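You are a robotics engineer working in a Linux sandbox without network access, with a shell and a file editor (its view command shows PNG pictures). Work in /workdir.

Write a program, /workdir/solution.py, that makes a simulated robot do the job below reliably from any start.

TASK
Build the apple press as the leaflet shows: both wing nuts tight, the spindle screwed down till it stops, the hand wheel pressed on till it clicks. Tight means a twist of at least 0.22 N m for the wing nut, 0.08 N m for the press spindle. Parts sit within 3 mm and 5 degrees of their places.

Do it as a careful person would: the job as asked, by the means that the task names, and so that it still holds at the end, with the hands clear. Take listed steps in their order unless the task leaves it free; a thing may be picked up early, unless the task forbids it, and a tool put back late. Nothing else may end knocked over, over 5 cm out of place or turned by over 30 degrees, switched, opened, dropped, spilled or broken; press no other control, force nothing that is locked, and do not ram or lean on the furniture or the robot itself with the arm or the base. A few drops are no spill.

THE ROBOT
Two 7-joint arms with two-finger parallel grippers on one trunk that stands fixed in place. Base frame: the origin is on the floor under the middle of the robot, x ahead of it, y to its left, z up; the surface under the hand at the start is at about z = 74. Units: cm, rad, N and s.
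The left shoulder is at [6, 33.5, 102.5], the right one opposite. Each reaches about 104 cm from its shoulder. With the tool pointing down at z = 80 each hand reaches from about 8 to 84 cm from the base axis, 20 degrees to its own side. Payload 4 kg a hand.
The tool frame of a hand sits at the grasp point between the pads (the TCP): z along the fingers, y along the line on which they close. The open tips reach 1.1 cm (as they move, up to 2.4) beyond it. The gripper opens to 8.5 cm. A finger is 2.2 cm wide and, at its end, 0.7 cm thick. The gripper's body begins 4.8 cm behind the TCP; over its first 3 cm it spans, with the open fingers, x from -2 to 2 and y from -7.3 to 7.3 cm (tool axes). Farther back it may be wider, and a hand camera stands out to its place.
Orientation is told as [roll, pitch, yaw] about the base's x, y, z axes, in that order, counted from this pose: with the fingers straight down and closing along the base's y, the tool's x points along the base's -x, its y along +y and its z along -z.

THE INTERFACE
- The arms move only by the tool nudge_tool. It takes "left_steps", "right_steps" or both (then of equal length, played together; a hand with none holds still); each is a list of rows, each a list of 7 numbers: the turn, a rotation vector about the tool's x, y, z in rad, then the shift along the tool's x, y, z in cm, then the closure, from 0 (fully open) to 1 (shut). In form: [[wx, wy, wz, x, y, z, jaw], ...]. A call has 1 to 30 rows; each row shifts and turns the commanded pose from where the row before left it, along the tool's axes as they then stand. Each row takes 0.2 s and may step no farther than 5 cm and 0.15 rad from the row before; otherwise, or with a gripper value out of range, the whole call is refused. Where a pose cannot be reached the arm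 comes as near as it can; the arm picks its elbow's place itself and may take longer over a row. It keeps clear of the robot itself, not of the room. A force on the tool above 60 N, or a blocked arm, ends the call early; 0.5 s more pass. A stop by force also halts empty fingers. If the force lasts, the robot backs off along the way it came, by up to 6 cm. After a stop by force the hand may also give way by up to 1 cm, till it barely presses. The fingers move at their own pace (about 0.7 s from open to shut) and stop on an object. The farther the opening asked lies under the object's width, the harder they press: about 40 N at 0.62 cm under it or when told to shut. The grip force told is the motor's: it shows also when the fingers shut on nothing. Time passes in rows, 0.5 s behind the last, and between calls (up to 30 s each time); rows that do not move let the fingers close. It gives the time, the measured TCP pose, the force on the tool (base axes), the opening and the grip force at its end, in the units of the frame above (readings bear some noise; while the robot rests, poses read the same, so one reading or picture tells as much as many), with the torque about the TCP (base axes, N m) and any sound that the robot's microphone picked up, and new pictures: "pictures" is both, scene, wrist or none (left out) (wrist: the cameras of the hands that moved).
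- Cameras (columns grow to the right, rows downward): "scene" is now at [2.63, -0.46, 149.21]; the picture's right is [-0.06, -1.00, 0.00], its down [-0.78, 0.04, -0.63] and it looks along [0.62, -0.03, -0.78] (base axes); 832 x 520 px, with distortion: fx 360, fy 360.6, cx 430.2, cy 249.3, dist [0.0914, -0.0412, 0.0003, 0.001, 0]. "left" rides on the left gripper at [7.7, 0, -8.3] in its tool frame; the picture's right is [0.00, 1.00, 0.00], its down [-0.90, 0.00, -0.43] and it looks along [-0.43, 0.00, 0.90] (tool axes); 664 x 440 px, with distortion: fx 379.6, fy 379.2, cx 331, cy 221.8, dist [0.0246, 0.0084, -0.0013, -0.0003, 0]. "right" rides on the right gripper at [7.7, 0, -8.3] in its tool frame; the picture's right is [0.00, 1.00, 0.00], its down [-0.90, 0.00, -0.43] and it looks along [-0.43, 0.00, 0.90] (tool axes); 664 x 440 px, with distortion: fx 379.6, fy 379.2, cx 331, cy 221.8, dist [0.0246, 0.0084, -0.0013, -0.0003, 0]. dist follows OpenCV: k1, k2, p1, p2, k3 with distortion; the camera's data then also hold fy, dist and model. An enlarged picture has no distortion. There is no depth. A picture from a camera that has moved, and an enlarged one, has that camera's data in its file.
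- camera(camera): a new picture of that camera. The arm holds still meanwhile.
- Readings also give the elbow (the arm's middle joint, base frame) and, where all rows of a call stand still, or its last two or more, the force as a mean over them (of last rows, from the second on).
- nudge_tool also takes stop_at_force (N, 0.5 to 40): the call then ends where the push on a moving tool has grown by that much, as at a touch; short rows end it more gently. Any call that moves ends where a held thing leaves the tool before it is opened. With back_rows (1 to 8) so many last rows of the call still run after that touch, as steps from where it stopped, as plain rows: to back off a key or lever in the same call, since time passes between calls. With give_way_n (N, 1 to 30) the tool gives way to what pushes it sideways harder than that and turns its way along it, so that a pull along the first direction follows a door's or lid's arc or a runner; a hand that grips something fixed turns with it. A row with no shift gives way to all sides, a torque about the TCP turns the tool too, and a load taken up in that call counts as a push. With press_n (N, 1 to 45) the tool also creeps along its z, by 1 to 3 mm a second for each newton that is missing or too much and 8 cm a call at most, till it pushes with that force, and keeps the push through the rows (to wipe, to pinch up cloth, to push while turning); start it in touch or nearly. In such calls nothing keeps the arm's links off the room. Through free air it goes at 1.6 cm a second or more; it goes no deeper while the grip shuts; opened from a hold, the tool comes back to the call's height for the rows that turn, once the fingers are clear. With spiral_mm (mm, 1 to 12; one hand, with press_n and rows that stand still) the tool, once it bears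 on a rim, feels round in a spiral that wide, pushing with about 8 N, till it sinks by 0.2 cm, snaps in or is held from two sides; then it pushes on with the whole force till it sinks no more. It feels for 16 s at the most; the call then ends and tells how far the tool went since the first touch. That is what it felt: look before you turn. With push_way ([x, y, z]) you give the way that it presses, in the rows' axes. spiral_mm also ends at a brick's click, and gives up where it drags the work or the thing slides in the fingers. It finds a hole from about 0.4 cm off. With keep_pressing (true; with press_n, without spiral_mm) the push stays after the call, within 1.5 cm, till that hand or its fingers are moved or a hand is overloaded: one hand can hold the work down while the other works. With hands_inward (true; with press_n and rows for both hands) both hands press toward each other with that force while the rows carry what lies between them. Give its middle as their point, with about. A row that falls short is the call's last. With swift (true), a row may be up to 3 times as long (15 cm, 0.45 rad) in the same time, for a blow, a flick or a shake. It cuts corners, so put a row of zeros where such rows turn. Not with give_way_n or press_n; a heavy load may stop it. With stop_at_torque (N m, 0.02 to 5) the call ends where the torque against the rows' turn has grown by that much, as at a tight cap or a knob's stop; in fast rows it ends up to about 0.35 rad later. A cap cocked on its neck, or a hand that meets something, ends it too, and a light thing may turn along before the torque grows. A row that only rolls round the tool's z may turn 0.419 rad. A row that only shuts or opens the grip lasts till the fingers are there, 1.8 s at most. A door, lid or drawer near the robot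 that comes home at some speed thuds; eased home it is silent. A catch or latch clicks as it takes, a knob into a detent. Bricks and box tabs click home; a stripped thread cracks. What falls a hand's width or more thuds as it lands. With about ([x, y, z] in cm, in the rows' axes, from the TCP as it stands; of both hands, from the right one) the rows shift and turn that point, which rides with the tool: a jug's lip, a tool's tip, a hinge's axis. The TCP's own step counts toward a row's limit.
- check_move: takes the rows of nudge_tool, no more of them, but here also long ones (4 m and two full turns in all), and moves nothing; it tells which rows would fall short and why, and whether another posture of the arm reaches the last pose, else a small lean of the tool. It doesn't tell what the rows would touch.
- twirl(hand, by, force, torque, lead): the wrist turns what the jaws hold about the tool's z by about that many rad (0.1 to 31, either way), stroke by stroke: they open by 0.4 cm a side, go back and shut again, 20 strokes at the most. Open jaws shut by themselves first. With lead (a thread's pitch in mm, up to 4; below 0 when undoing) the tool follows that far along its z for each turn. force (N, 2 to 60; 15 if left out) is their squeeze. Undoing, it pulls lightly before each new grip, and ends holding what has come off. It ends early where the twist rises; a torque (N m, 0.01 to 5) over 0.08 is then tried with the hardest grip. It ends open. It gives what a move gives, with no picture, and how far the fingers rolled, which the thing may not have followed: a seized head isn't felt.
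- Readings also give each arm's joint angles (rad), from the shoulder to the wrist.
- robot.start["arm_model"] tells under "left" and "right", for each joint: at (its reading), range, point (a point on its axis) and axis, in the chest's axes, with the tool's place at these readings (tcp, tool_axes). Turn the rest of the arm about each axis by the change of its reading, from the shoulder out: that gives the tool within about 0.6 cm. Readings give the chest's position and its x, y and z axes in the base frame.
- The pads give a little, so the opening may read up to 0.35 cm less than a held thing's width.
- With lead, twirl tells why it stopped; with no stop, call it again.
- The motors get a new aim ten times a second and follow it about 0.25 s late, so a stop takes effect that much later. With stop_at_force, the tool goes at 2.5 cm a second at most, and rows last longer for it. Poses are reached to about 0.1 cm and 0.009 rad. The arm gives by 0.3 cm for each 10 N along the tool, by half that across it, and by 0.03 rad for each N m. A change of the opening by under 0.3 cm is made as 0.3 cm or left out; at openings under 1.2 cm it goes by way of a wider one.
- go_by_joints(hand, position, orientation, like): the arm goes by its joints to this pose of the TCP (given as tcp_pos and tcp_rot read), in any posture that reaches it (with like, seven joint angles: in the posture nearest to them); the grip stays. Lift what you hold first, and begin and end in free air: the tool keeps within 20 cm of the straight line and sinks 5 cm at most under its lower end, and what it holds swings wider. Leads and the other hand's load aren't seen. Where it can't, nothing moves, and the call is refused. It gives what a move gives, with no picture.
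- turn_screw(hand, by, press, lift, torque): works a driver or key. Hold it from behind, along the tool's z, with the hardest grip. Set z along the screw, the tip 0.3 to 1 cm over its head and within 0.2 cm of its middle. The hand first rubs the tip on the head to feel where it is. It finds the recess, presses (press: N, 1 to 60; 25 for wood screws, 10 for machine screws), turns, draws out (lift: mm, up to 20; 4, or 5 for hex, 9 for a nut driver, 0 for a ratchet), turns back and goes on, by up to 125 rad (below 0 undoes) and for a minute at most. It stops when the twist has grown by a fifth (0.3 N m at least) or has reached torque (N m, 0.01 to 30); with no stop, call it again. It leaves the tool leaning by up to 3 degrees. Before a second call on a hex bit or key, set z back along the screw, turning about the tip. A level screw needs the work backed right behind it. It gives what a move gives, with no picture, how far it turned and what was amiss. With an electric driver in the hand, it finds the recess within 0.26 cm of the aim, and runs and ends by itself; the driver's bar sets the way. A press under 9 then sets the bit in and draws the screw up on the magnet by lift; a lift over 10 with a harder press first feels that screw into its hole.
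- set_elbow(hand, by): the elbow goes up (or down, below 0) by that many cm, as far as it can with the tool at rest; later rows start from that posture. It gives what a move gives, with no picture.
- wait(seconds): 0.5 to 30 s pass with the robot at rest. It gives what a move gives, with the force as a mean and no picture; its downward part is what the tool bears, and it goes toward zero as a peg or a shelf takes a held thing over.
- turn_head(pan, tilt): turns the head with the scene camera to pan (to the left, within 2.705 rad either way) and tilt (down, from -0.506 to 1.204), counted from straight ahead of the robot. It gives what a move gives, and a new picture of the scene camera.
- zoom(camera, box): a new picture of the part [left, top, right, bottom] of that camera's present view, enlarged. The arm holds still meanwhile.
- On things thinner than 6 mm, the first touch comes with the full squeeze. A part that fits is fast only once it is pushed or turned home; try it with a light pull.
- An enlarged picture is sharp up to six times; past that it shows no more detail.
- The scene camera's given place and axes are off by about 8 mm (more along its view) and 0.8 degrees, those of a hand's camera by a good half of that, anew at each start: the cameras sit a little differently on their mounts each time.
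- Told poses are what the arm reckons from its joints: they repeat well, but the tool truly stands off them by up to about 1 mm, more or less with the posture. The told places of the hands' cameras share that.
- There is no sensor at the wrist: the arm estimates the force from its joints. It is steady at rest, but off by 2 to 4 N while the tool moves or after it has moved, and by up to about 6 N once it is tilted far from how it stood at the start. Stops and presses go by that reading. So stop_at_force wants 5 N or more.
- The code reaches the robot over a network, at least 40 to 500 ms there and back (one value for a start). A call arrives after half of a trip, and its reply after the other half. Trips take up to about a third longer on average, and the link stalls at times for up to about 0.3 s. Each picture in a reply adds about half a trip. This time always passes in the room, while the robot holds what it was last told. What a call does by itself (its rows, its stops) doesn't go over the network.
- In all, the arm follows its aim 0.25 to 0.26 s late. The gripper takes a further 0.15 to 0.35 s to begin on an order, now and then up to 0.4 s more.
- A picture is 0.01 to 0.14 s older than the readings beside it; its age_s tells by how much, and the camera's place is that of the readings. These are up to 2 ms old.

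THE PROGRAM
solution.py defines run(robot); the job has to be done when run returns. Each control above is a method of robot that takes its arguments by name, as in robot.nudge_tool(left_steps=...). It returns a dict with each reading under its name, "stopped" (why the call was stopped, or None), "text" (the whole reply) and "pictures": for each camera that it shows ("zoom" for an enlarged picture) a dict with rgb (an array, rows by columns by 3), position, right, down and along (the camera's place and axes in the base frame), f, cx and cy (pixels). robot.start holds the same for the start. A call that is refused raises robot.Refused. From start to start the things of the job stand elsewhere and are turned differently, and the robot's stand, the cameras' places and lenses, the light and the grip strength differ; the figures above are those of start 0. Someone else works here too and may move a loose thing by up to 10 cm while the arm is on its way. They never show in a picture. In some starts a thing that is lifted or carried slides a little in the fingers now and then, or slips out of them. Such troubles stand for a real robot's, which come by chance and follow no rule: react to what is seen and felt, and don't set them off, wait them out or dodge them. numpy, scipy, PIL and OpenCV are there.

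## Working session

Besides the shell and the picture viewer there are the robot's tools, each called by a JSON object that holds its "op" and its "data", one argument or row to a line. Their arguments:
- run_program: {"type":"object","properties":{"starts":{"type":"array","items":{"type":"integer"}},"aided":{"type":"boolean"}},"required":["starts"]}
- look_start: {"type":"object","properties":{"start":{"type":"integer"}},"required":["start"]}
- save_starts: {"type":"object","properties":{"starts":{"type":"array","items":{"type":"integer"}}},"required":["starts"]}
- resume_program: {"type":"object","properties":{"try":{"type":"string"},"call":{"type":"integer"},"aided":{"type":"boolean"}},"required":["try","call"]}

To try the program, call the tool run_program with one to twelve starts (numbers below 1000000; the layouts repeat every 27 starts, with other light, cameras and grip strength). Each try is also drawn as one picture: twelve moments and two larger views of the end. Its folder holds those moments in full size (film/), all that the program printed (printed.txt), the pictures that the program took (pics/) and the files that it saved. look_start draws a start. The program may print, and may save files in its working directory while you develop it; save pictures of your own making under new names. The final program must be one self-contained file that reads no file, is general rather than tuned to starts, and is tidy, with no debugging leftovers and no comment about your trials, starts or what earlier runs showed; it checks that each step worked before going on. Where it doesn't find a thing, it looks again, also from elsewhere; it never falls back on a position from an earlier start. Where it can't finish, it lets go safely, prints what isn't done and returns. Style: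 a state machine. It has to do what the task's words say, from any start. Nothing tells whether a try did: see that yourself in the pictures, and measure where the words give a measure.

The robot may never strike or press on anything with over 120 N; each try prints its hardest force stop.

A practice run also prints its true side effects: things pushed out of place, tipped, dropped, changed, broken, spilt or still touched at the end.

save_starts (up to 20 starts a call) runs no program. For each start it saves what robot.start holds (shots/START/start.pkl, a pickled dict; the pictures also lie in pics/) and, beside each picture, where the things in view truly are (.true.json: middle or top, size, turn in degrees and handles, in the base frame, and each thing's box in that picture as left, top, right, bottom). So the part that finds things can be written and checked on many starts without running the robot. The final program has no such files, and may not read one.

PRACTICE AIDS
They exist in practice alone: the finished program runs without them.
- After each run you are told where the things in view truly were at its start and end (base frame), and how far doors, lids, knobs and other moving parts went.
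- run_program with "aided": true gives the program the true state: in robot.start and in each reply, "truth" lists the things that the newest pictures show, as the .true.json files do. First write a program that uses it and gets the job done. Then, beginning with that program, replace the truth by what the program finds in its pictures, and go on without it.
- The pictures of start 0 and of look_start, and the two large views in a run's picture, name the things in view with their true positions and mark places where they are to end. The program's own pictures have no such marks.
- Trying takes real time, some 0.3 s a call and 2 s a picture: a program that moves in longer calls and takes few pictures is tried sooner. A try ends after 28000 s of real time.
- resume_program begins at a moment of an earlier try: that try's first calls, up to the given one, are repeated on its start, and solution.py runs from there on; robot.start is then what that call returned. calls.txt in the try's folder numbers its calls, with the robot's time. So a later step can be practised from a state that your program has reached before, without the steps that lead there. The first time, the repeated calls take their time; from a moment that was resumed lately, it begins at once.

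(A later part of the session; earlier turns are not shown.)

```bash
cd /workdir; cat src/00* 2>/dev/null; cat src/10_geometry.py src/20_shapes.py
```

```text
"""Builds the apple press of the leaflet with two arms and their hand cameras.

The parts are known by their shapes. They are found by matching their outlines in pictures,
taken with a grip that suits both the place they lie in and the place they go to, set in under
a force guard, and looked at again. Lengths are in cm, angles in rad, poses are 4 x 4 matrices.
"""
import itertools
from collections import namedtuple
from functools import lru_cache
from math import acos, atan2, ceil, cos, hypot, pi, radians, sin, sqrt

import cv2
import numpy as np
from scipy.spatial.transform import Rotation

TABLE = 74.0
X, Y, Z = np.eye(3)
DOWN = np.diag([-1.0, 1.0, -1.0, 1.0])


class Trouble(Exception):
    """A step did not go as it should."""


# ---------------------------------------------------------------------------------- poses

def frame(rotation=np.eye(3), position=(0.0, 0.0, 0.0)):
    pose = np.eye(4)
    pose[:3, :3], pose[:3, 3] = rotation, position
    return pose


def shift(vector):
    return frame(position=vector)


def turn(vector, about=(0.0, 0.0, 0.0)):
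    """The turn by a rotation vector about a point."""
    rotation = cv2.Rodrigues(np.asarray(vector, float))[0]
    return frame(rotation, about - rotation @ about)


def flat(x, y, z, yaw=0.0):
    return shift((x, y, z)) @ turn(Z * yaw)


def inverse(pose):
    return frame(pose[:3, :3].T, -pose[:3, :3].T @ pose[:3, 3])


def apply(pose, points):
    return np.asarray(points, float) @ pose[:3, :3].T + pose[:3, 3]


def unit(vector):
    vector = np.asarray(vector, float)
    return vector / (np.linalg.norm(vector, axis=-1, keepdims=True) + 1e-12)


def heading(angle):
    return np.array([cos(angle), sin(angle), 0.0])


def yaw_of(pose):
    return atan2(pose[1, 0], pose[0, 0])


def wrap(angle, period=2 * pi):
    return (angle + period / 2) % period - period / 2


def turn_between(a, b):
    """The rotation vector, in base axes, that takes the axes of a to those of b."""
    return Rotation.from_matrix(b[:3, :3] @ a[:3, :3].T).as_rotvec()


def distance(a, b):
    return float(np.linalg.norm(a[:3, 3] - b[:3, 3]))


def angle(a, b):
    return float(np.linalg.norm(turn_between(a, b)))


def displace(pose, twist):
    """The pose shifted by twist[:3] and turned by twist[3:] about its origin, in base axes."""
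    return shift(twist[:3]) @ turn(twist[3:], pose[:3, 3]) @ pose


def blend(a, b, share):
    return displace(a, share * np.r_[b[:3, 3] - a[:3, 3], turn_between(a, b)])


def line(a, b, step=3.0, swing=0.12):
    """Evenly spaced poses after a, up to and with b."""
    count = max(1, ceil(distance(a, b) / step), ceil(angle(a, b) / swing))
    return [blend(a, b, k / count) for k in range(1, count + 1)]


# --------------------------------------------------------------------------------- solids

class Solid(namedtuple('Solid', 'pose half bore')):
    """A box of these half sizes or, where bore is a radius, a tube about its z."""

    def moved(self, pose):
        return Solid(pose @ self.pose, self.half, self.bore)

    def local(self, points):
        return (points - self.pose[:3, 3]) @ self.pose[:3, :3]

    def distances(self, points):
        """Signed distances of points from the surface."""
        local = np.abs(self.local(points))
        if self.bore is None:
            out = local - self.half
        else:
            radius = np.hypot(local[..., 0], local[..., 1])
            across = radius - self.half[0]
            if self.bore:
                across = np.maximum(across, self.bore - radius)
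            out = np.stack([across, local[..., 2] - self.half[2]], -1)
        return np.linalg.norm(np.maximum(out, 0), axis=-1) + np.minimum(out.max(-1), 0)

    def hides(self, points, eye, skin=0.04):
        """Which of the points the solid hides from the eye."""
        start = self.local(points)
        way = self.local(eye) - start + 1e-9
        ends = np.stack([(sign * (self.half - skin) - start) / way for sign in (-1, 1)])
        enter, leave = np.maximum(ends.min(0).max(1), 0), np.minimum(ends.max(0).min(1), 1)
        if self.bore is None:
            return enter < leave
        square = (way[:, :2] ** 2).sum(1)
        middle = -(start[:, :2] * way[:, :2]).sum(1) / square
        miss = (start[:, :2] ** 2).sum(1) - middle ** 2 * square
        outer, inner = (np.sqrt(np.maximum(radius ** 2 - miss, 0) / square)
                        for radius in (self.half[0] - skin, self.bore + skin * (self.bore > 0)))
        enter, leave = np.maximum(enter, middle - outer), np.minimum(leave, middle + outer)
        return (enter < leave) & ((enter < middle - inner) | (leave > middle + inner))

    def surface(self, spacing):
        """Points spread over the surface."""
        def spread(low, high):
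            return np.linspace(low, high, ceil((high - low) / spacing) + 1)

        if self.bore is None:
            grid = np.stack(np.meshgrid(*[spread(-h, h) for h in self.half]), -1).reshape(-1, 3)
            return apply(self.pose, grid[(np.abs(grid) > self.half - 1e-6).any(1)])
        points = []
        for radius in spread(self.bore, self.half[0]):
            on_wall = radius == self.half[0] or 0 < radius == self.bore
            count = max(1, ceil(2 * pi * radius / spacing))
            for z in spread(-self.half[2], self.half[2]) if on_wall else (-self.half[2], self.half[2]):
                points += [radius * heading(2 * pi * k / count) + Z * z for k in range(count)]
        return apply(self.pose, points)


def box(xs, ys, zs):
    ends = np.array([xs, ys, zs], float)
    return Solid(shift(ends.mean(1)), np.abs(ends[:, 1] - ends[:, 0]) / 2, None)


def tube(radius, zs, bore=0.0, at=(0.0, 0.0)):
    return Solid(shift((*at, (zs[0] + zs[1]) / 2)), np.array([radius, radius, (zs[1] - zs[0]) / 2]), bore)


def bar(a, b, width, thickness):
    """A box round the stretch from a to b in the y-z plane, this wide along x."""
    a, b = np.array([0.0, *a]), np.array([0.0, *b])
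    along = unit(b - a)
    half = np.array([width, thickness, np.linalg.norm(b - a) + 0.7 * thickness]) / 2
    return Solid(frame(np.c_[X, np.cross(along, X), along], (a + b) / 2), half, None)


def both_sides(solids):
    """The solids with their twins half a turn round z."""
    return list(solids) + [solid.moved(turn(Z * pi)) for solid in solids]


def hidden(solids, points, eye):
    mask = np.zeros(len(points), bool)
    for solid in solids:
        mask |= solid.hides(points, eye)
    return mask


class Obstacles:
    """Solids to keep clear of, and the table under them."""

    def __init__(self, solids):
        self.solids = list(solids)
        self.centres = np.reshape([solid.pose[:3, 3] for solid in self.solids], (-1, 3))
        self.reaches = np.reshape([np.abs(solid.pose[:3, :3]) @ solid.half for solid in self.solids], (-1, 3))

    def room(self, points, radii, enough=2.0):
        """The least room that balls are left, counted up to enough; below 0 they run into something."""
        radii = np.broadcast_to(radii, len(points))
        low, high = (points - radii[:, None]).min(0), (points + radii[:, None]).max(0)
        least = min(enough, low[2] - TABLE)
        bounds = (np.maximum(low - self.centres, self.centres - high) - self.reaches).max(1)
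        for k in np.argsort(bounds):
            if bounds[k] >= least or least < 0:
                break
            least = min(least, (self.solids[k].distances(points) - radii).min())
        return float(least)


# ------------------------------------------------------------------------------- outlines

def stroke(a, b, spacing=0.25):
    """An edge as rows of a point and the way the edge runs there."""
    a, b = np.array(a, float), np.array(b, float)
    count = max(2, round(np.linalg.norm(b - a) / spacing))
    shares = (np.arange(count)[:, None] + 0.5) / count
    return np.c_[a + (b - a) * shares, np.tile(unit(b - a), (count, 1))]


def chain(corners, spacing=0.25):
    return np.vstack([stroke(a, b, spacing) for a, b in zip(corners, corners[1:])])


def oblong(xs, ys, z, spacing=0.25):
    return chain([(xs[i], ys[j], z) for i, j in ((0, 0), (1, 0), (1, 1), (0, 1), (0, 0))], spacing)


def ring(radius, z, at=(0.0, 0.0), spacing=0.25, gap=0.0):
    """A level circle, left open by the angle gap to either side of +x."""
    count = max(20, round(2 * pi * radius / spacing))
    angles = gap + (2 * pi - 2 * gap) * (np.arange(count) + 0.5) / count
    c, s = np.cos(angles), np.sin(angles)
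    return np.c_[at[0] + radius * c, at[1] + radius * s, np.full(count, z), -s, c, 0 * c]


def moved(edges, pose):
    return np.c_[apply(pose, edges[:, :3]), edges[:, 3:] @ pose[:3, :3].T]


def around(edges, count):
    """The edges repeated count times round z."""
    return np.vstack([moved(edges, turn(Z * 2 * pi * k / count)) for k in range(count)])


Barrel = namedtuple('Barrel', 'radius zs at', defaults=[(0.0, 0.0)])


def flanks(barrel, eye):
    """The two lines along which a round wall turns away from the eye."""
    towards = eye[:2] - barrel.at
    spread = acos(min(1.0, barrel.radius / (hypot(*towards) + 1e-9)))
    feet = [(*barrel.at, 0) + barrel.radius * heading(atan2(towards[1], towards[0]) + side * spread)
            for side in (-1, 1)]
    return np.vstack([stroke(foot + Z * barrel.zs[0], foot + Z * barrel.zs[1], 0.15) for foot in feet])


# ------------------------------------------------------------------------------ the shapes

class Shape:
    """Solids that take up room, and the edges, round walls and coloured spots that show."""

    def __init__(self, solids, edges=(), barrels=(), marks=()):
        self.solids, self.barrels = list(solids), list(barrels)
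        self.edges = np.vstack([np.zeros((0, 6)), *edges])
        self.marks = [(tint, weight, np.asarray(points)[:, :3]) for tint, weight, points in marks]
        self.skin = np.vstack([np.zeros((0, 3))] + [solid.surface(0.8) for solid in solids])

    def placed(self, pose):
        return [solid.moved(pose) for solid in self.solids]

    def outline(self, eye):
        return np.vstack([self.edges] + [flanks(barrel, eye) for barrel in self.barrels])


def patch(xs, ys, z, spacing):
    return np.array([(x, y, z) for x in np.arange(xs[0], xs[1] + 0.01, spacing)
                     for y in np.arange(ys[0], ys[1] + 0.01, spacing)])


DECK, SHOULDER, STUD_TOP = 5.4, 18.35, 21.75
POSTS = ((0.0, -10.1), (0.0, 10.1))
PINS = ((-8.35, -1.75), (-8.35, 1.75), (6.0, -6.0), (6.0, 6.0))
SEAT = (-11.4, 0.0, 0.7)
SLOT_RADIUS, SLOT_FLOOR, GRATE = 5.23, 0.4, 2.0
STAVE_LENGTH, STAVE_FOOT = 9.0, 0.6
POCKETS = [(x, y) for x in (-2.5, 2.5) for y in (-8, -4, 0, 4, 8)]
BEAM_THICKNESS, PLATE_TOP = 2.0, 8.7
PILOT, NECK, COLLAR, PEG = 2.2, 6.4, 7.82, 9.02
KNURL, BOSS = 1.47, 0.75

BASE = Shape(
    [box((-8.8, 8.3), (-11.6, 11.6), (0, DECK)), box((-9.2, 8.7), (-12, 12), (0, 0.7)),
     box((-15.1, -8.8), (-3.5, 3.5), (0, SEAT[2])), tube(2.8, (0, 1.1), 2.45, SEAT[:2]),
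     *[tube(0.8, (DECK, SHOULDER), at=at) for at in POSTS], *[tube(1.1, (DECK, DECK + 0.5), at=at) for at in POSTS],
     *[tube(0.4, (SHOULDER, STUD_TOP), at=at) for at in POSTS], *[tube(0.36, (DECK, 6.8), at=at) for at in PINS]],
    [oblong((-8.8, 8.3), (-11.6, 11.6), DECK), *[ring(0.8, SHOULDER, at) for at in POSTS]],
    [*[Barrel(0.8, (6.2, 18.2), at) for at in POSTS], *[Barrel(0.39, (18.6, 21.5), at) for at in POSTS]],
    [('wood', 1.0, patch((-8, 7.5), (-11, 11), DECK, 2.2)), ('red', 0.5, patch((-14.5, -9.5), (-3, 3), 1, 1.5)),
     ('wood', -0.5, oblong((-10, 9.5), (-12.8, 12.8), DECK, 2))])

RACK = Shape(
    [box((-4.5, 4.5), (-10.4, 10.4), (0, 2.2))], [oblong((-4.48, 4.48), (-10.4, 10.4), 2.2)], [],
    [('wood', 1.0, oblong((-4, 4), (-10, 10), 2.2, 1)), ('wood', -1.0, oblong((-5.3, 5.3), (-11.2, 11.2), 2.2, 1))])

STAND = Shape(
    [tube(2.8, (0, 3.0))], [ring(2.8, 3.0), ring(0.67, 3.0)], [],
    [('wood', 1.0, ring(1.8, 3.0)), ('wood', -0.5, ring(0.2, 3.0)), ('wood', -0.5, ring(3.8, 3.0))])

CARD = turn(Y * radians(32))
LEAFLET = Shape(
    [box((0, 0.6), (-21.2, 21.2), (0.3, 31.1)).moved(shift(X * x) @ turn(Z * yaw) @ CARD)
     for x, yaw in ((0, 0), (33, pi))],
    [moved(chain([(0, -21.2, 12), (0, -21.2, 0.2), (0, 21.2, 0.2), (0, 21.2, 12)], 0.5), CARD)], [],
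    [('pale', 1.0, apply(CARD, [(0, y, z) for y in range(-20, 21, 2) for z in (1.2, 2.4, 9.4)])),
     ('pale', -1.0, patch((-1.5, -1.5), (-20, 20), 0, 2)),
     ('pale', -0.3, apply(CARD, [(0, y, z) for y in (-22.5, 22.5) for z in (1.2, 2.4, 4.7)]))])

CUP = Shape(
    [tube(2.4, (1.8, 3.6), 2.2), tube(2.25, (0, 1.8))], [ring(2.4, 3.6), ring(2.25, 3.6)], [],
    [('pale', 0.5, np.vstack([ring(1.6, 2.5), ring(2.3, 3.6)])), ('pale', -0.5, ring(3.2, 3.6)),
     ('wood', -1.0, ring(1.6, 3.6)), ('red', -1.0, ring(2.3, 3.6))])

PAN_SECTOR = np.vstack([*[stroke((r, -w, GRATE), (r, w, GRATE), 0.3) for r, w in ((6.08, 1.8), (4.58, 1.2))],
                        moved(stroke((5.88, -1.1, GRATE), (5.88, 1.1, GRATE), 0.4), np.eye(4))])
PAN = Shape(
    [tube(8.0, (0, 2.6), 7.65), tube(8.0, (0, 0.5)), tube(6.2, (0, GRATE)), box((7.9, 10.8), (-1.3, 1.3), (0, 2.0))],
    [ring(8.01, 2.6, spacing=0.35, gap=0.2), ring(7.66, 2.6, spacing=0.35, gap=0.2), around(PAN_SECTOR, 10),
     *[stroke((8.3, y, 2.0), (10.7, y, 2.0), 0.15) for y in (-1.3, 1.3)]], [],
    [('pale', 1.0, np.vstack([ring(3.0, GRATE, spacing=1), ring(7.4, 2.6, spacing=2)])),
     ('pale', 0.5, patch((8.6, 10.4), (-0.8, 0.8), 1.5, 0.8)), ('pale', -1.0, ring(8.8, 2.6, spacing=1, gap=0.3))])

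STAVE = Shape(
    [box((-0.45, 0.45), (-1.3, 1.3), (0.25, 8.75)), box((-0.32, 0.32), (-1.18, 1.18), (0, STAVE_LENGTH))],
    [*[oblong((-0.32, 0.32), (-1.18, 1.18), z, 0.15) for z in (0, STAVE_LENGTH)],
     *[oblong((-0.45, 0.45), (-1.3, 1.3), z, 0.15) for z in (0.25, 8.75)],
     *[stroke((x, y, 0.3), (x, y, 8.7), 0.2) for x in (-0.45, 0.45) for y in (-1.3, 1.3)]], [],
    [('wood', 0.5, patch((-0.2, 0.2), (-1, 1), STAVE_LENGTH, 0.4))])

HOOP = Shape(
    [tube(6.25, (0, 1.8), 5.9), tube(6.25, (1.4, 1.8), 4.65)], [ring(6.25, 1.8), ring(4.65, 1.8)], [],
    [('red', 1.0, ring(5.45, 1.8, spacing=1)), ('red', -0.5, ring(3.5, 1.8, spacing=1)),
     ('red', -0.5, ring(7.2, 1.8, spacing=1))])

PLATE = Shape(
    [tube(4.45, (0, 1.2)), tube(1.39, (1.2, 8.5)), tube(1.0, (8.5, PLATE_TOP))],
    [ring(4.4, 1.0), ring(1.0, PLATE_TOP, spacing=0.12)], [Barrel(1.39, (2.4, 8.2))],
    [('wood', 1.0, ring(3.4, 1.2, spacing=1)), ('wood', -1.0, ring(5.3, 1.2, spacing=1))])

BEAM = Shape(
    [box((-1.7, 1.7), (-11.8, 11.8), (0, BEAM_THICKNESS))],
    [oblong((-1.7, 1.7), (-11.8, 11.8), BEAM_THICKNESS), ring(0.65, BEAM_THICKNESS),
     *[ring(0.465, BEAM_THICKNESS, at) for at in POSTS]], [],
    [('red', 1.0, patch((-1.1, 1.1), (-11, 11), BEAM_THICKNESS, 2.2)),
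     ('red', -1.0, oblong((-2.8, 2.8), (-12.8, 12.8), BEAM_THICKNESS, 1.5))])

WING = ((0.75, 0.25), (1.15, 0.42), (1.97, 1.35), (2.0, 1.95), (1.58, 2.22), (1.07, 2.03), (0.7, 1.1))
NUT = Shape(
    [tube(BOSS, (0, 1.1), 0.42),
     *both_sides([box((1.1, 1.95), (-0.18, 0.18), (1.3, 2.05)), box((0.7, 1.3), (-0.18, 0.18), (0.55, 1.3))])],
    [around(np.vstack([chain([(x, y, z) for x, z in WING], 0.1) for y in (-0.18, 0.18)]), 2),
     ring(BOSS, 0, spacing=0.12), ring(BOSS, 1.1, spacing=0.12)], [],
    [('brass', 1.0, [(side * x, 0, z) for side in (-1, 1) for x, z in ((0.3, 0.55), (1.15, 1.0), (1.5, 1.5), (1.5, 1.85))]),
     ('brass', -1.0, [(side * x, 0, z) for side in (-1, 1) for x, z in ((0.2, 1.9), (1.8, 0.2), (2.6, 1.6), (0.4, -0.6))])])

SPINDLE = Shape(
    [tube(0.59, (0, NECK)), tube(KNURL - 0.05, (NECK, COLLAR)), tube(0.5, (COLLAR, PEG))],
    [ring(KNURL - 0.04, NECK, spacing=0.15), ring(KNURL - 0.04, COLLAR, spacing=0.15), ring(0.38, PEG), ring(0.5, 0)],
    [Barrel(0.59, (0.2, NECK)), Barrel(KNURL, (NECK, COLLAR)), Barrel(0.51, (COLLAR, PEG - 0.3))],
    [('pale', 1.0, [(0, 0, z) for z in np.arange(0.5, PEG, 0.5)] + [(x, 0, 7.1) for x in (-0.9, -0.5, 0.5, 0.9)] * 2),
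     ('pale', -1.0, [(x, 0, z) for x in (-1.3, 1.3) for z in (0.5, 2, 3.5, 5, 8.7)] + [(0, 0, -0.7), (0, 0, PEG + 0.7)])])

WHEEL = Shape(
    [tube(2.85, (0, 1.4), 2.15), tube(1.1, (0, 1.4), 0.52)],
    [ring(2.85, 0.9), ring(2.2, 1.3), ring(1.1, 1.4), ring(0.52, 1.4)], [],
    [('red', 1.0, np.vstack([ring(2.5, 1.4), ring(0.85, 1.4)])), ('red', -1.0, ring(3.7, 1.4))])
```

```bash
cd /workdir; cat src/30_vision.py src/40_arm.py
```

```text
# --------------------------------------------------------------------------------- vision

LEVEL = np.array([[1.0, 0, 0, 0, 0, 0], [0, 1, 0, 0, 0, 0], [0, 0, 0, 0, 0, 1]])


def sample(image, pixels):
    """The image's values at pixels, an array of rows and columns of (u, v)."""
    return cv2.remap(image, np.ascontiguousarray(pixels, np.float32), None, cv2.INTER_LINEAR,
                     borderMode=cv2.BORDER_REPLICATE)


def soften(image, sigma):
    return cv2.GaussianBlur(image, (0, 0), sigma)


def grain(image, known=None):
    """How edges run in an image: cos and sin of twice the normal's angle, near 0 off edges."""
    du, dv = (cv2.Sobel(image, cv2.CV_32F, *order, scale=1 / 8) for order in ((1, 0), (0, 1)))
    uu, vv, uv = (du * du).sum(2), (dv * dv).sum(2), (du * dv).sum(2)
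    power = uu + vv
    noise = 5 * np.median(power if known is None else power[known]) + 1.0
    return (np.dstack([uu - vv, 2 * uv]) / (power + noise)[..., None]).astype(np.float32)


def doubled(normals):
    return np.stack([normals[:, 0] ** 2 - normals[:, 1] ** 2, 2 * normals[:, 0] * normals[:, 1]], -1)


def tints(image, ground):
    """Maps, from 0 to 1, of how much each pixel looks like each material, beside the table's colour."""
    red, green, blue = np.moveaxis(np.log((image + 6) / (ground + 6)), -1, 0)

    def ramp(value, low, high):
        return np.clip((value - low) / (high - low), 0, 1).astype(np.float32)

    return {'light': ramp(green, -2.0, 2.0),
            'red': ramp(red - green, 0.15, 0.45) * ramp(blue - green, 0.05, 0.3),
            'pale': ramp(blue - red, 0.15, 0.5),
            'wood': ramp(green - red, 0.08, 0.22) * ramp(green, 0.2, 0.5) * ramp(blue - green, 0.45, 0.25),
            'brass': ramp(green - blue + 1.3 * (green - red), 0.15, 0.42)}


class View:
    """A picture, with the pose of its camera and the solids of the hand that are in its way."""

    def __init__(self, picture, correction, blinds=(), ground=None):
        axes = np.array([picture[key] for key in ('right', 'down', 'along')], float).T
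        self.pose = frame(Rotation.from_matrix(axes).as_matrix(), picture['position']) @ correction
        self.eye = self.pose[:3, 3]
        self.focal = np.array([picture['f'], picture.get('fy', picture['f'])], float)
        self.centre = np.array([picture['cx'], picture['cy']], float)
        self.lens = picture.get('dist', (0, 0, 0, 0, 0))
        self.image = soften(picture['rgb'].astype(np.float32), 0.8)
        self.size = np.array(self.image.shape[1::-1])
        self.blinds = list(blinds)
        self.ground = np.median(self.image[::4, ::4], (0, 1)) if ground is None else ground
        self.grain = grain(self.image)

    def project(self, points):
        local = (points - self.eye) @ self.pose[:3, :3]
        depth = np.maximum(local[..., 2], 1e-3)
        u, v = np.clip(local[..., 0] / depth, -3, 3), np.clip(local[..., 1] / depth, -3, 3)
        k1, k2, p1, p2, _ = self.lens
        r2 = u * u + v * v
        bulge = 1 + r2 * (k1 + k2 * r2)
        return self.centre + self.focal * np.stack([u * bulge + 2 * p1 * u * v + p2 * (r2 + 2 * u * u),
                                                    v * bulge + 2 * p2 * u * v + p1 * (r2 + 2 * v * v)], -1)

    def scale(self, point):
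        """Pixels to a cm at a point."""
        return self.focal[0] / max(np.linalg.norm(point - self.eye), 1.0)

    def shows(self, points, solids=()):
        pixels = self.project(points)
        mask = ((pixels > 4) & (pixels < self.size - 5)).all(1)
        mask[mask] = ~hidden([*self.blinds, *solids], points[mask], self.eye)
        return mask

    def outline(self, shape, pose, others):
        """The points of a shape's edges that are in sight, and the edges' normals in the picture."""
        edges = moved(shape.outline(apply(inverse(pose), self.eye)), pose)
        edges = edges[self.shows(edges[:, :3], [*shape.placed(pose), *others])]
        along = unit(self.project(edges[:, :3] + 0.01 * edges[:, 3:]) - self.project(edges[:, :3]))
        return edges[:, :3], np.c_[-along[:, 1], along[:, 0]]

    def nearest_edges(self, pixels, normals, span):
        """How far along their normals the pixels lie from edges, and how clear these are."""
        steps = np.arange(-ceil(span) - 1, ceil(span) + 1.1, 0.5)
        across = pixels[:, None] + steps[:, None] * normals[:, None]
        along = np.c_[normals[:, 1], -normals[:, 0]][:, None]
        profile = sum(sample(self.image, across + k * along) for k in (-2, -1, 0, 1, 2)) / 5
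        slope = np.linalg.norm(profile[:, 2:] - profile[:, :-2], axis=2)
        before, here, after, steps = slope[:, :-2], slope[:, 1:-1], slope[:, 2:], steps[2:-2]
        lined_up = (sample(self.grain, across[:, 2:-2]) * doubled(normals)[:, None]).sum(2)
        clear = ((here >= after) & (here > before)) * np.clip(2 * lined_up - 0.4, 0, 1)
        best = np.arange(len(pixels)), (clear * here ** 0.3 * np.exp(-(steps / span) ** 2)).argmax(1)
        bend = np.minimum(before[best] - 2 * here[best] + after[best], -1e-6)
        return steps[best[1]] + np.clip(0.25 * (before[best] - after[best]) / bend, -0.5, 0.5), clear[best]


def motions(points, pose, freedoms):
    """How the points move with each freedom, a twist about the pose's origin."""
    return freedoms[:, None, :3] + np.cross(freedoms[:, None, 3:], points - pose[:3, 3])


def scan(sightings, pose, freedoms, counts, blur, others=()):
    """The pose that matches best, of a grid that reaches one freedom to either side."""
    grid = np.array(list(itertools.product(*[np.linspace(-1, 1, count) for count in counts])))
    scores = np.zeros(len(grid))

    def spread(view, points):
        return view.project(points + np.tensordot(grid, motions(points, pose, freedoms), 1))

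    for view, shape in sightings:
        points, normals = view.outline(shape, pose, others)
        if len(points) < 5:
            continue
        every = ceil(len(points) / 250)
        sigma = max(0.6, blur * view.scale(points.mean(0)))
        field = soften(view.grain, sigma) * sqrt(1 + sigma * sigma / 2)
        scores += (sample(field, spread(view, points[::every])) * doubled(normals[::every])).sum(2).mean(1)
        for tint, weight, marks in shape.marks:
            marks = apply(pose, marks)
            marks = marks[view.shows(marks, [*shape.placed(pose), *others])]
            if len(marks):
                scores += weight * sample(tints(view.image, view.ground)[tint], spread(view, marks)).mean(1)
    return displace(pose, grid[scores.argmax()] @ freedoms)


Match = namedtuple('Match', 'pose support count')


def fit(sightings, pose, freedoms, spans, others=()):
    """Draws a pose onto the edges found within spans of it; a freedom's length is its spread."""
    amounts, agree = np.zeros(len(freedoms)), np.zeros(0)
    for span in spans:
        guess = displace(pose, amounts @ freedoms)
        slopes, misses, weights = [], [], []
        for view, shape in sightings:
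            points, normals = view.outline(shape, guess, others)
            if len(points) < 5:
                continue
            pixels, scale = view.project(points), view.scale(points.mean(0))
            offsets, clear = view.nearest_edges(pixels, normals, max(1.5, span * scale))
            spread = max(0.5, 0.35 * span * scale)
            nudged = view.project(points + 0.01 * motions(points, guess, freedoms))
            slopes.append(((nudged - pixels) * normals).sum(2).T / (0.01 * spread))
            misses.append(offsets / spread)
            weights.append(clear)
        if not slopes:
            return Match(pose, 0.0, 0)
        slopes, misses, weights = np.vstack(slopes), np.concatenate(misses), np.concatenate(weights)
        step = np.zeros(len(freedoms))
        for _ in range(6):
            trust = 0.3 * weights / (1 + (misses - slopes @ step) ** 2)
            step = np.linalg.solve(slopes.T * trust @ slopes + np.eye(len(step)),
                                   slopes.T * trust @ misses - amounts)
        amounts += step
        agree = weights * (np.abs(misses - slopes @ step) < 2)
    return Match(displace(pose, amounts @ freedoms), float(agree.mean()), len(agree))


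class Chart:
    """Pictures laid out as maps of a stretch of the table, level by level, to search in."""

    def __init__(self, views, low, high, cell):
        self.views, self.low, self.cell = views, np.array(low, float), cell
        xs, ys = (np.arange(low[k], high[k] + cell, cell) for k in (0, 1))
        self.grid = np.stack(np.meshgrid(xs, ys), -1)
        self.levels = {}

    def level(self, z):
        if z not in self.levels:
            points = np.dstack([self.grid, np.full(self.grid.shape[:2], z)])
            maps, total = {}, np.full(self.grid.shape[:2], 0.05, np.float32)
            for view in self.views:
                coarse = points[::4, ::4]
                shown = view.shows(coarse.reshape(-1, 3)).reshape(coarse.shape[:2]).astype(np.uint8)
                shown = cv2.resize(cv2.erode(shown, None), total.shape[::-1]) > 0
                if shown.sum() < 100:
                    continue
                sigma = max(0.3, 0.35 * self.cell * view.scale(points[shown].mean(0)))
                image = sample(soften(view.image, sigma), view.project(points))
                weight = (shown * unit(view.eye - points)[..., 2] ** 4).astype(np.float32)
                cosine, sine = cv2.split(soften(grain(image, shown), 0.7))
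                for name, values in {'cos': cosine, 'sin': sine, **tints(image, view.ground)}.items():
                    maps[name] = maps.get(name, 0) + weight * values
                total += weight
            self.levels[z] = {name: values / total for name, values in maps.items()}
        return self.levels[z]

    def terms(self, shape, pose):
        """The maps, cells and weights whose sum tells how well the shape fits at a place."""
        eye = np.array([0.0, 0.0, 500.0])
        edges = moved(shape.outline(apply(inverse(pose), eye)), pose)
        edges = edges[(np.abs(edges[:, 5]) < 0.5) & ~hidden(shape.placed(pose), edges[:, :3], eye)]
        edges = edges[::ceil(len(edges) / 160)]
        weights = -doubled(unit(edges[:, 3:5])) / len(edges)
        terms = [('cos', edges[:, :3], weights[:, 0]), ('sin', edges[:, :3], weights[:, 1])]
        return terms + [(tint, apply(pose, marks), np.full(len(marks), weight / len(marks)))
                        for tint, weight, marks in shape.marks]

    def search(self, shape, rest, yaws, count):
        """The best few poses of a shape that rests in this way, turned by one of the yaws."""
        rows, columns = self.grid.shape[:2]
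        best, best_yaw = np.full((rows, columns), -9.0, np.float32), np.zeros((rows, columns))
        for yaw in yaws:
            score = np.zeros((rows, columns), np.float32)
            for name, points, weights in self.terms(shape, turn(Z * yaw) @ rest):
                cells = np.rint(points[:, :2] / self.cell).astype(int)
                for (u, v), z, weight in zip(cells.tolist(), points[:, 2].tolist(), weights.tolist()):
                    values = self.level(round(z * 2) / 2).get(name)
                    if values is not None and abs(u) < columns and abs(v) < rows:
                        score[max(-v, 0):rows - max(v, 0), max(-u, 0):columns - max(u, 0)] += \
                            weight * values[max(v, 0):rows + min(v, 0), max(u, 0):columns + min(u, 0)]
            best_yaw[score > best] = yaw
            best = np.maximum(best, score)
        found = []
        for _ in range(count):
            v, u = np.unravel_index(best.argmax(), best.shape)
            found.append((float(best[v, u]), flat(*self.grid[v, u], 0, best_yaw[v, u]) @ rest))
            cv2.circle(best, (int(u), int(v)), round(1.5 / self.cell), -9.0, -1)
        return found


# ------------------------------------------------------------------------- hands and arms

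FULL_GAP = 8.5
PAD = 1.1
CAMERA = frame(np.array([[0, 1, 0], [-0.9027, 0, -0.4302], [-0.4302, 0, 0.9027]]).T, (7.7, 0, -8.3))
PICTURE = np.array([664, 440])


def tip(gap):
    """How far the finger tips reach beyond the TCP at an opening."""
    return sqrt(5.75 ** 2 - (3.7 - (FULL_GAP - gap) / 2) ** 2) - 3.3


@lru_cache(maxsize=None)
def hand_solids(gap):
    """The fingers, their links and the body of a gripper, in the tool's frame."""
    side, end = gap / 2, tip(gap)
    inner, outer = (side + 0.75, end - 4.55), (side + 2.6, end - 5.2)
    elbow = (5.6 + 0.085 * gap, -6.8 - 0.26 * gap)
    fingers = [box((-PAD, PAD), (side, side + 0.74), (end - 3.75, end)),
               box((-0.75, 0.75), (side + 0.7, side + 1.44), (end - 4.3, end - 0.7))]
    links = [bar((1.27, -8.2), inner, 3.9, 1.2), bar(inner, outer, 2.0, 1.2), bar(outer, elbow, 2.7, 1.3)]
    body = [box((-1.9, 1.9), (-2.4, 2.4), (-7.0, -5.0)), box((-1.9, 1.9), (-4.3, 4.3), (-10.2, -7.0)),
            box((-5.4, -3.0), (-1.5, 1.5), (-12.5, -8.4))]
    return both_sides(fingers), both_sides(links) + body


@lru_cache(maxsize=None)
def hand_balls(gap):
    """Balls that cover a hand and its wrist, each grown by the room it should be given."""
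    fingers, links = hand_solids(gap)
    wrist = np.array([*[(0, 0, -z, 4.5) for z in (12.5, 14.0)], *[(0, 0, -z, 5.2) for z in (16.5, 19, 22, 25, 28)],
                      (0, 0, -31, 7.5), (8.2, 0, -10, 2.7), (5.5, 0, -11, 2.7), *[(6, y, -17, 3.2) for y in (-3, 0, 3)]])
    return [(np.vstack([solid.surface(0.56) for solid in fingers]), 0.0),
            (np.vstack([solid.surface(1.0) for solid in links]), 0.2), (wrist[:, :3], wrist[:, 3])]


def finger_strips(inner, outer, root, end):
    """The pale strips on the sides of the fingers, which the hand's own camera sees."""
    edges, pale, dark = [], [], []
    for side in (-1, 1):
        def lengthwise(y, x=PAD):
            return stroke((x, side * y, root + 0.1), (x, side * y, end - 0.6), 0.1)

        edges += [lengthwise(inner), lengthwise(outer)]
        edges += [stroke((PAD, side * (inner + 0.08), z), (PAD, side * (outer - 0.08), z), 0.04) for z in (root, end)]
        pale += [lengthwise(inner + 0.1), lengthwise(outer - 0.1)]
        dark += [lengthwise(inner - 0.08)]
    return Shape([], edges, marks=[('light', 3.0, np.vstack(pale)), ('light', -3.0, np.vstack(dark))])


STRIPS = {FULL_GAP: finger_strips(4.47, 4.99, -2.52, 0.93),
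          FULL_GAP / 2: finger_strips(2.335, 2.855, -1.38, 2.07),
          0.0: finger_strips(0.06, 0.575, -1.20, 2.25)}


def calibrate_camera(sightings, tool):
    """The correction of a hand camera's pose that puts the fingers where its pictures show them."""
    camera = sightings[0][0].pose
    in_camera = inverse(camera) @ tool
    sightings = [(view, Shape([], [moved(shape.edges, in_camera)],
                              marks=[(tint, weight, apply(in_camera, points)) for tint, weight, points in shape.marks]))
                 for view, shape in sightings]
    axes = camera[:3, :3].T
    shifts, turns = np.c_[axes, 0 * axes], np.c_[0 * axes, axes]
    pose = scan(sightings, camera, shifts * [[1.5], [1.5], [2.4]], (31, 21, 21), 0.06)
    pose = scan(sightings, pose, np.r_[shifts * [[0.12], [0.24], [0.3]], turns[2:] * 0.03], (9, 9, 9, 9), 0.02)
    match = fit(sightings, pose, np.r_[shifts * 0.4, turns * 0.01], (0.1, 0.07, 0.05, 0.04, 0.03, 0.03))
    return inverse(match.pose) @ camera, match.support


def zyz(matrices, flip):
    """Angles about z, y and z that make up rotations; flip picks the other of the two answers."""
    first = np.arctan2(flip * matrices[:, 1, 2], flip * matrices[:, 0, 2])
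    last = np.arctan2(flip * matrices[:, 2, 1], -flip * matrices[:, 2, 0])
    return first, flip * np.arccos(np.clip(matrices[:, 2, 2], -1, 1)), last


class Limb:
    """The geometry of an arm: a ball joint at the shoulder, an elbow and a ball joint at the wrist."""
    UPPER, FORE, HAND = 42.08, 31.43, 30.95
    LONGEST = 72.4
    SWIVELS = np.array([0.0, -0.4, 0.4, 0.8])

    def __init__(self, side, start):
        joints = np.array(start['arm_model'][side]['point'])
        self.sign = 1 if side == 'left' else -1
        self.shoulder = apply(frame(np.array(start['chest axes']).T, start['chest position']),
                              (*joints[0, :2], joints[1, 2]))

    def wrist(self, pose):
        return pose[..., :3, 3] - self.HAND * pose[..., :3, 2]

    def postures(self, poses):
        """The easiest joint angles for each pose, and their strain, which is endless out of reach."""
        count = len(self.SWIVELS)
        poses = np.repeat(np.reshape(poses, (-1, 4, 4)), count, 0)
        swivel = np.tile(self.SWIVELS, len(poses) // count)[:, None]
        wrist = self.wrist(poses)
        length = np.linalg.norm(wrist - self.shoulder, axis=1)
        span, out = np.clip(length, 15, 73.4)[:, None], unit(wrist - self.shoulder)
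        up = unit(Z - out * out[:, 2:])
        bulge = up * np.cos(swivel) - self.sign * np.cross(out, up) * np.sin(swivel)
        near = (self.UPPER ** 2 + span ** 2 - self.FORE ** 2) / (2 * span)
        upper = unit(out * near + bulge * np.sqrt(self.UPPER ** 2 - near ** 2))
        fore, hinge = unit(out * span - upper * self.UPPER), np.cross(bulge, out)
        shoulder, elbow = (np.stack([np.cross(hinge, bone), hinge, bone], -1) for bone in (upper, fore))
        q1, q2, q3 = zyz(shoulder, np.where(shoulder[:, 2, 0] < 0, 1, -1))
        q4 = np.arccos(np.clip((upper * fore).sum(1), -1, 1))
        hand = elbow.transpose(0, 2, 1) @ poses[:, :3, :3] * [-1, -1, 1]
        q5, q6, q7 = zyz(hand, np.where(hand[:, 0, 2] > -0.25, 1, -1))
        joints = np.c_[-q1 * self.sign, q2, q3 * self.sign, q4, q5 * self.sign, q6, q7 * self.sign]

        def over(value, easy, hard):
            return np.where(value > hard, np.inf, (np.maximum(value - easy, 0) / (hard - easy)) ** 2)

        strain = (1.5 * over(length, 66, self.LONGEST) + over(-length, -40, -28) + over(-wrist[:, 0], -32, -24)
                  + over(np.abs(q5), 1.3, 2.4) + over(np.abs(q6), 1.7, 1.97) + 2 * over(np.abs(q7), 1.6, 2.8)
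                  + 0.5 * over(-np.abs(q6), -0.5, 0) + 0.3 * (swivel[:, 0] - 0.1) ** 2).reshape(-1, count)
        best = np.arange(len(strain)), strain.argmin(1)
        return joints.reshape(-1, count, 7)[best], strain[best]

    def strain(self, poses):
        return self.postures(poses)[1]

    def room(self, pose, gap, obstacles, enough=2.0):
        """The room round the hand and round the forearm, wherever the elbow is likely to be."""
        for points, radii in hand_balls(round(min(max(gap, 0), FULL_GAP), 1)):
            enough = obstacles.room(apply(pose, points), radii, enough)
        wrist = self.wrist(pose)
        return obstacles.room(wrist + np.outer((6, 12, 18), unit(self.shoulder + 15 * Z - wrist)), (7, 8, 9), enough)

    def polar(self, pose):
        """A pose as the wrist's bearing, range and height, and the hand's lean and roll from there."""
        offset = self.wrist(pose) - self.shoulder
        bearing = atan2(offset[1], offset[0])
        hand = turn(-Z * bearing) @ pose
        lean = unit(np.cross(-Z, hand[:3, 2])) * acos(np.clip(-hand[2, 2], -1, 1))
        return np.array([bearing, hypot(*offset[:2]), offset[2], *lean[:2], yaw_of(turn(-lean) @ hand)])

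    def from_polar(self, values):
        bearing, extent, height, *lean, roll = values
        hand = turn(Z * bearing) @ turn((*lean, 0)) @ turn(Z * (roll + pi)) @ DOWN
        return shift(self.shoulder + extent * heading(bearing) + height * Z + self.HAND * hand[:3, 2]) @ hand

    def raised(self, pose, height):
        """The pose lifted, and drawn in as far as the arm's length asks."""
        values = self.polar(pose)
        values[2] += height
        values[1] = min(values[1], sqrt(max((self.LONGEST - 1) ** 2 - values[2] ** 2, 900)))
        return self.from_polar(values)

    def arc(self, a, b):
        """Poses after a, up to b, on a way that keeps the joints within their ranges."""
        start, end = self.polar(a), self.polar(b)
        poses = [self.from_polar(values) for values in np.linspace(start, end, 9)]
        count = ceil(8 * max(max(distance(*pair) / 4.0, angle(*pair) / 0.13) for pair in zip(poses, poses[1:])))
        return [self.from_polar(values) for values in np.linspace(start, end, max(count, 1) + 1)[1:]]
```

```bash
cd /workdir; cat src/50_hand.py src/60_parts.py src/70_plans.py
```

```text
class Hand(Limb):
    """One arm of the robot: its readings, its moves and its camera."""

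    def __init__(self, robot, side):
        super().__init__(side, robot.start)
        self.robot, self.side = robot, side
        self.correction, self.mount = np.eye(4), CAMERA
        self.opening = FULL_GAP
        self.read(robot.start)
        self.aim, self.settled = self.pose, 1

    def read(self, reply):
        def value(name):
            return np.array(reply[f'{self.side}_{name}'], float)

        self.pose = frame(Rotation.from_euler('xyz', value('tcp_rot')).as_matrix(), value('tcp_pos')) @ DOWN
        self.gap, self.squeeze = float(value('finger_gap')), float(value('grip_force'))
        self.force, self.torque, self.joints = value('contact_force'), value('torque'), value('joint angles')
        self.text = reply['text']

    def rows(self, poses):
        steps = [inverse(a) @ b for a, b in zip([self.aim, *poses], poses)]
        return [[*turn_between(np.eye(4), step).tolist(), *step[:3, 3].tolist(), 1 - self.opening / FULL_GAP]
                for step in steps]

    def can_follow(self, poses):
        poses = poses[::-ceil(len(poses) / 30)][::-1]
        return 'fall short' not in self.robot.check_move(**{f'{self.side}_steps': self.rows(poses)})['text']

    def follow(self, poses, **options):
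        """Moves through the poses, one to a row. Tells whether it got to the end."""
        for first in range(0, len(poses), 30):
            part = poses[first:first + 30]
            reply = self.robot.nudge_tool(**{f'{self.side}_steps': self.rows(part)}, **options)
            self.read(reply)
            lost = bool(reply['stopped']) or distance(self.pose, part[-1]) > 0.6 or angle(self.pose, part[-1]) > 0.06
            self.settled = 1 if lost or 'press_n' in options else min(self.settled + 1, 4)
            self.aim = blend(part[-1], self.pose, 1 / self.settled)
            if lost:
                return False
        return True

    def slide(self, pose, step=2.0, **options):
        return self.follow(line(self.aim, pose, step, min(0.12, step / 10)), **options)

    def swing(self, pose, joints):
        """Goes by the joints, to end in the posture nearest to the given one."""
        orientation = Rotation.from_matrix((pose @ DOWN)[:3, :3]).as_euler('xyz')
        try:
            self.read(self.robot.go_by_joints(hand=self.side, position=pose[:3, 3].tolist(),
                                              orientation=orientation.tolist(), like=joints.tolist()))
        except self.robot.Refused:
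            return False
        self.aim, self.settled = self.pose, 1
        return distance(self.pose, pose) < 1.0

    def open_to(self, gap):
        self.opening = float(np.clip(gap, 0, FULL_GAP))
        self.follow([self.aim] * 2)

    def solids(self, pose=None):
        fingers, links = hand_solids(round(min(max(self.gap, 0), FULL_GAP), 1))
        return [solid.moved(self.pose if pose is None else pose) for solid in fingers + links]

    def photograph(self, points=None):
        """A picture of the hand's camera, enlarged so that it just holds the points, if there are any."""
        if points is not None:
            local = apply(inverse(self.pose @ self.mount), points)
            pixels = np.clip(PICTURE / 2 + 380 * local[:, :2] / np.maximum(local[:, 2:], 1), 0, PICTURE)
            half = PICTURE / 2 * max(1 / 6, ((np.ptp(pixels, axis=0) + 8) / PICTURE).max())
            if half[0] < 0.42 * PICTURE[0]:
                middle = np.clip((pixels.min(0) + pixels.max(0)) / 2, half, PICTURE - half)
                window = np.rint([*(middle - half), *(middle + half)]).astype(int).tolist()
                return self.robot.zoom(camera=self.side, box=window)['pictures']['zoom']
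        return self.robot.camera(camera=self.side)['pictures'][self.side]

    def view(self, points=None):
        return View(self.photograph(points), self.correction, self.solids())

    def calibrate(self):
        """Finds how the camera really sits on the hand, from the fingers at three openings."""
        self.mount, sightings = CAMERA, []
        for gap, strips in reversed(STRIPS.items()):
            self.open_to(gap)
            corners = list(itertools.product((-0.4, 2.8), (-gap / 2 - 2, gap / 2 + 2), (tip(gap) - 4, tip(gap) + 1)))
            sightings.append((View(self.photograph(apply(self.pose, corners)), np.eye(4)), strips))
        self.correction, support = calibrate_camera(sightings, self.pose)
        self.mount = inverse(self.pose) @ sightings[0][0].pose @ self.correction
        return support > 0.45

    def looking(self, eye, target, roll=0.0):
        """The pose that puts the camera at eye, looking at target, on the hand's far side but for roll."""
        along = unit(np.subtract(target, eye))
        right = unit(np.cross(along, heading(roll) + Z * 0.01))
        return frame(np.c_[right, np.cross(along, right), along], eye) @ inverse(self.mount)


# ------------------------------------------------------------------------------- the parts

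Grip = namedtuple('Grip', 'tool width spare cost rough')
Rest = namedtuple('Rest', 'pose period grips')
Kind = namedtuple('Kind', 'name shape twins rests score support')
LEANS = (0, 8, 15, 22, 28, 34, 40, 46, 52)


def pinches(contact, closing, depth, width, spare, leans=LEANS, up=Z, cost=0.0, rough=False):
    """Grips that close along an axis, leaning about it, with the pads' low corner depth under the contact.

    They open by spare more than the width. Rough grips serve only to move a part to a better place.
    """
    grips, side = [], np.cross(closing, up)
    for lean in map(radians, leans):
        back, across = up * cos(lean) + side * sin(lean), side * cos(lean) - up * sin(lean)
        inset = min(PAD, depth / (abs(sin(lean)) + cos(lean)))
        overlap = (depth - inset * abs(sin(lean))) / cos(lean)
        origin = contact + back * (tip(width) - overlap) - np.sign(lean) * across * (PAD - inset)
        for way in (np.array(closing, float), -np.array(closing, float)):
            tool = frame(np.c_[np.cross(back, way), way, -back], origin)
            grips.append(Grip(tool, width, spare, cost + 0.6 * lean ** 2, rough))
    return grips


def either_way(leans):
    return sorted({*leans, *(-lean for lean in leans)})


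def spins(count):
    return np.array([turn(Z * 2 * pi * k / count) for k in range(count)])


def resting(height=0.0, tilt=(0.0, 0.0, 0.0)):
    return shift(Z * (TABLE + height)) @ turn(tilt)


def fixture(name, shape, period, score):
    return Kind(name, shape, spins(1), [Rest(resting(), period, [])], score, 0.3)


def pan_grips():
    return [grip for way in map(heading, np.radians(range(30, 331, 15)))
            for grip in pinches(7.79 * way + 2.1 * Z, way, 0.68, 0.43, 0.8, either_way(LEANS))]


def stave_grips():
    return (pinches((0, 0, 8.0), X, 1.1, 0.9, 1.0) + pinches((0, 0.35, 8.35), X, 0.65, 0.9, 0.8, cost=0.3)
            + pinches((0, 0, 8.1), Y, 0.85, 2.6, 1.0, cost=0.6))


def nut_grips():
    leans = either_way(LEANS + (58, 64, 70))
    slant = [(side * 0.77, 0, -0.63) for side in (-1, 1)]
    return (pinches((0, 0, 1.65), X, 0.58, 4.0, 1.0, leans, Y)
            + [grip for way in slant for grip in pinches((-0.68 * way[0], 0, 1.05), unit(way), 0.58, 3.3, 0.9, leans, Y, 1, True)]
            + [grip for x in (-0.9, 0.9) for grip in pinches((x, 0, 1.11), Z, 0.58, 2.22, 0.9, leans, Y, 2, True)])


SPINDLE_DROOP = 0.135


def spindle_grips():
    leans, up = either_way(LEANS + (58, 64)), apply(turn(X * SPINDLE_DROOP), Y)
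    return (pinches((0, 0, (NECK + COLLAR) / 2), X, 1.05, 2 * KNURL - 0.04, 1.2, leans, up)
            + pinches((0, 0, 4.2), X, 0.85, 1.18, 1.0, leans, up, 1, True))


KINDS = {kind.name: kind for kind in (
    fixture('base', BASE, 2 * pi, 1.3),
    fixture('leaflet', LEAFLET, 2 * pi, 1.1),
    fixture('rack', RACK, pi, 0.6),
    fixture('stand', STAND, 0, 1.0),
    Kind('pan', PAN, spins(1), [Rest(resting(), 2 * pi, pan_grips())], 1.5, 0.4),
    Kind('hoop', HOOP, spins(24), [Rest(resting(), 0, pinches((5.385, 0, 1.3), X, 1.05, 1.73, 1.4, either_way(LEANS)))], 1.0, 0.4),
    Kind('plate', PLATE, spins(24), [Rest(resting(), 0, pinches((0, 0, 7.5), X, 1.1, 2.78, 1.4))], 0.9, 0.4),
    Kind('beam', BEAM, spins(2), [Rest(resting(), pi, pinches((0, 0, 1.1), X, 0.85, 3.4, 1.4))], 0.75, 0.4),
    Kind('cup', CUP, spins(24), [Rest(resting(), 0, pinches((0, 0, 2.9), X, 1.2, 4.8, 1.4))], 0.55, 0.4),
    Kind('wheel', WHEEL, spins(24), [Rest(resting(), 0, pinches((0, 0, 0.8), X, 0.62, 5.7, 1.2))], 0.9, 0.4),
    Kind('spindle', SPINDLE, spins(1),
         [Rest(resting(0.57, X * (pi / 2 - SPINDLE_DROOP)), 2 * pi, spindle_grips())], 1.1, 0.3),
    Kind('nut', NUT, spins(1), [Rest(resting(BOSS, X * pi / 2), 2 * pi, nut_grips())], 0.6, 0.35),
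    Kind('stave', STAVE, spins(2), [Rest(resting(STAVE_FOOT), pi, stave_grips())], 0.6, 0.35))}


class Thing:
    """A thing on the table: where it is, how it rests, and whether it is built in."""

    def __init__(self, kind, pose, rest=None):
        self.kind, self.shape, self.name = kind, kind.shape, kind.name
        self.pose, self.rest = pose, rest or kind.rests[0]
        self.built = False

    def solids(self):
        return self.shape.placed(self.pose)


# ------------------------------------------------------------------------------- planning

Goal = namedtuple('Goal', 'mate offsets rise sweep', defaults=[0.0])
Plan = namedtuple('Plan', 'cost hand grip goal offset')
LEAST_ROOM, GOOD_ROOM = 0.08, 0.5
STAND_OFF, BACK_OFF, LIFT = 9.0, 3.0, 2.5


def backed(tools, length):
    return tools @ shift(-Z * length)


def pick_way(tool):
    """The poses that a hand passes as it takes a part."""
    return [tool, backed(tool, 1.2), backed(tool, BACK_OFF), shift(Z * LIFT) @ tool]


def place_way(tool, target, goal):
    """The poses that a hand passes as it puts a part at target."""
    lifted = [shift(Z * height) @ tool for height in (goal.rise, goal.rise / 2)]
    turned = [turn(-Z * goal.sweep * share, target[:3, 3]) @ tool for share in (0.5, 1.0) if goal.sweep]
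    return [tool, *lifted, *turned, backed((turned or [tool])[-1], BACK_OFF)]


class Choice:
    """The ways in which one hand can hold a part with one grip at any of some poses, cheapest first."""

    def __init__(self, hand, grip, poses, ways, strains, obstacles):
        self.hand, self.grip, self.poses, self.ways, self.obstacles = hand, grip, poses, ways, obstacles
        self.strains, self.bound = strains, strains.min()
        self.answer = None

    def best(self):
        """The least cost, with tight places counted in, and the number of its pose."""
        if self.answer is None:
            self.answer = np.inf, None
            for k in np.argsort(self.strains):
                if self.strains[k] >= self.answer[0]:
                    break
                room = GOOD_ROOM
                for tool, gap in itertools.product(self.ways[k], (self.grip.width + self.grip.spare, self.grip.width)):
                    room = self.hand.room(tool, gap, self.obstacles, room) if room >= LEAST_ROOM else room
                cost = self.strains[k] + 2 * (1 - room / GOOD_ROOM) ** 2
                if room >= LEAST_ROOM and cost < self.answer[0]:
                    self.answer = cost, k
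        return self.answer


def choices(hands, grips, poses, obstacles, goal=None):
    """A choice for each hand and grip, to take a part at one of the poses or, given a goal, to put it there."""
    found = {}
    for hand, (number, grip) in itertools.product(hands, enumerate(grips)):
        ways = np.array([place_way(pose @ grip.tool, pose, goal) if goal else pick_way(pose @ grip.tool)
                         for pose in poses])
        slant = np.arccos(np.clip(-(ways[:, 0] @ CAMERA)[:, 2, 2], -1, 1))
        strains = hand.strain(ways).reshape(len(poses), -1).max(1) + 2 * np.maximum(slant - 0.5, 0) ** 2
        strains[(ways[:, :, 2, 2] > -0.3).any(1)] = np.inf
        if strains.min() < np.inf:
            found[hand, number] = Choice(hand, grip, poses, ways, strains, obstacles)
    return found


def pair_up(picks, places, limit=np.inf):
    """The cheapest hand and grip that serve at both ends: its cost and its two choices."""
    best = limit, None, None
    bounds = {key: picks[key].bound + places[key].bound + picks[key].grip.cost for key in picks if key in places}
    for key in sorted(bounds, key=bounds.get):
        if bounds[key] >= best[0]:
            break
        pick, place = picks[key], places[key]
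        cost = pick.best()[0] + pick.grip.cost
        if cost + place.bound < best[0] and cost + place.best()[0] < best[0]:
            best = cost + place.best()[0], pick, place
    return best


def plan_from(thing, goal, cost, pick, place):
    twin = thing.kind.twins[pick.best()[1]]
    return Plan(cost, pick.hand, pick.grip._replace(tool=twin @ pick.grip.tool), goal,
                goal.offsets[place.best()[1]] @ inverse(twin))


def plan_move(hands, thing, goal, obstacles):
    """The best way to take a part straight to its goal, or None."""
    grips = [grip for grip in thing.rest.grips if not grip.rough]
    cost, pick, place = pair_up(choices(hands, grips, thing.pose @ thing.kind.twins, obstacles),
                                choices(hands, grips, goal.mate.pose @ goal.offsets, obstacles, goal))
    return pick and plan_from(thing, goal, cost, pick, place)
```

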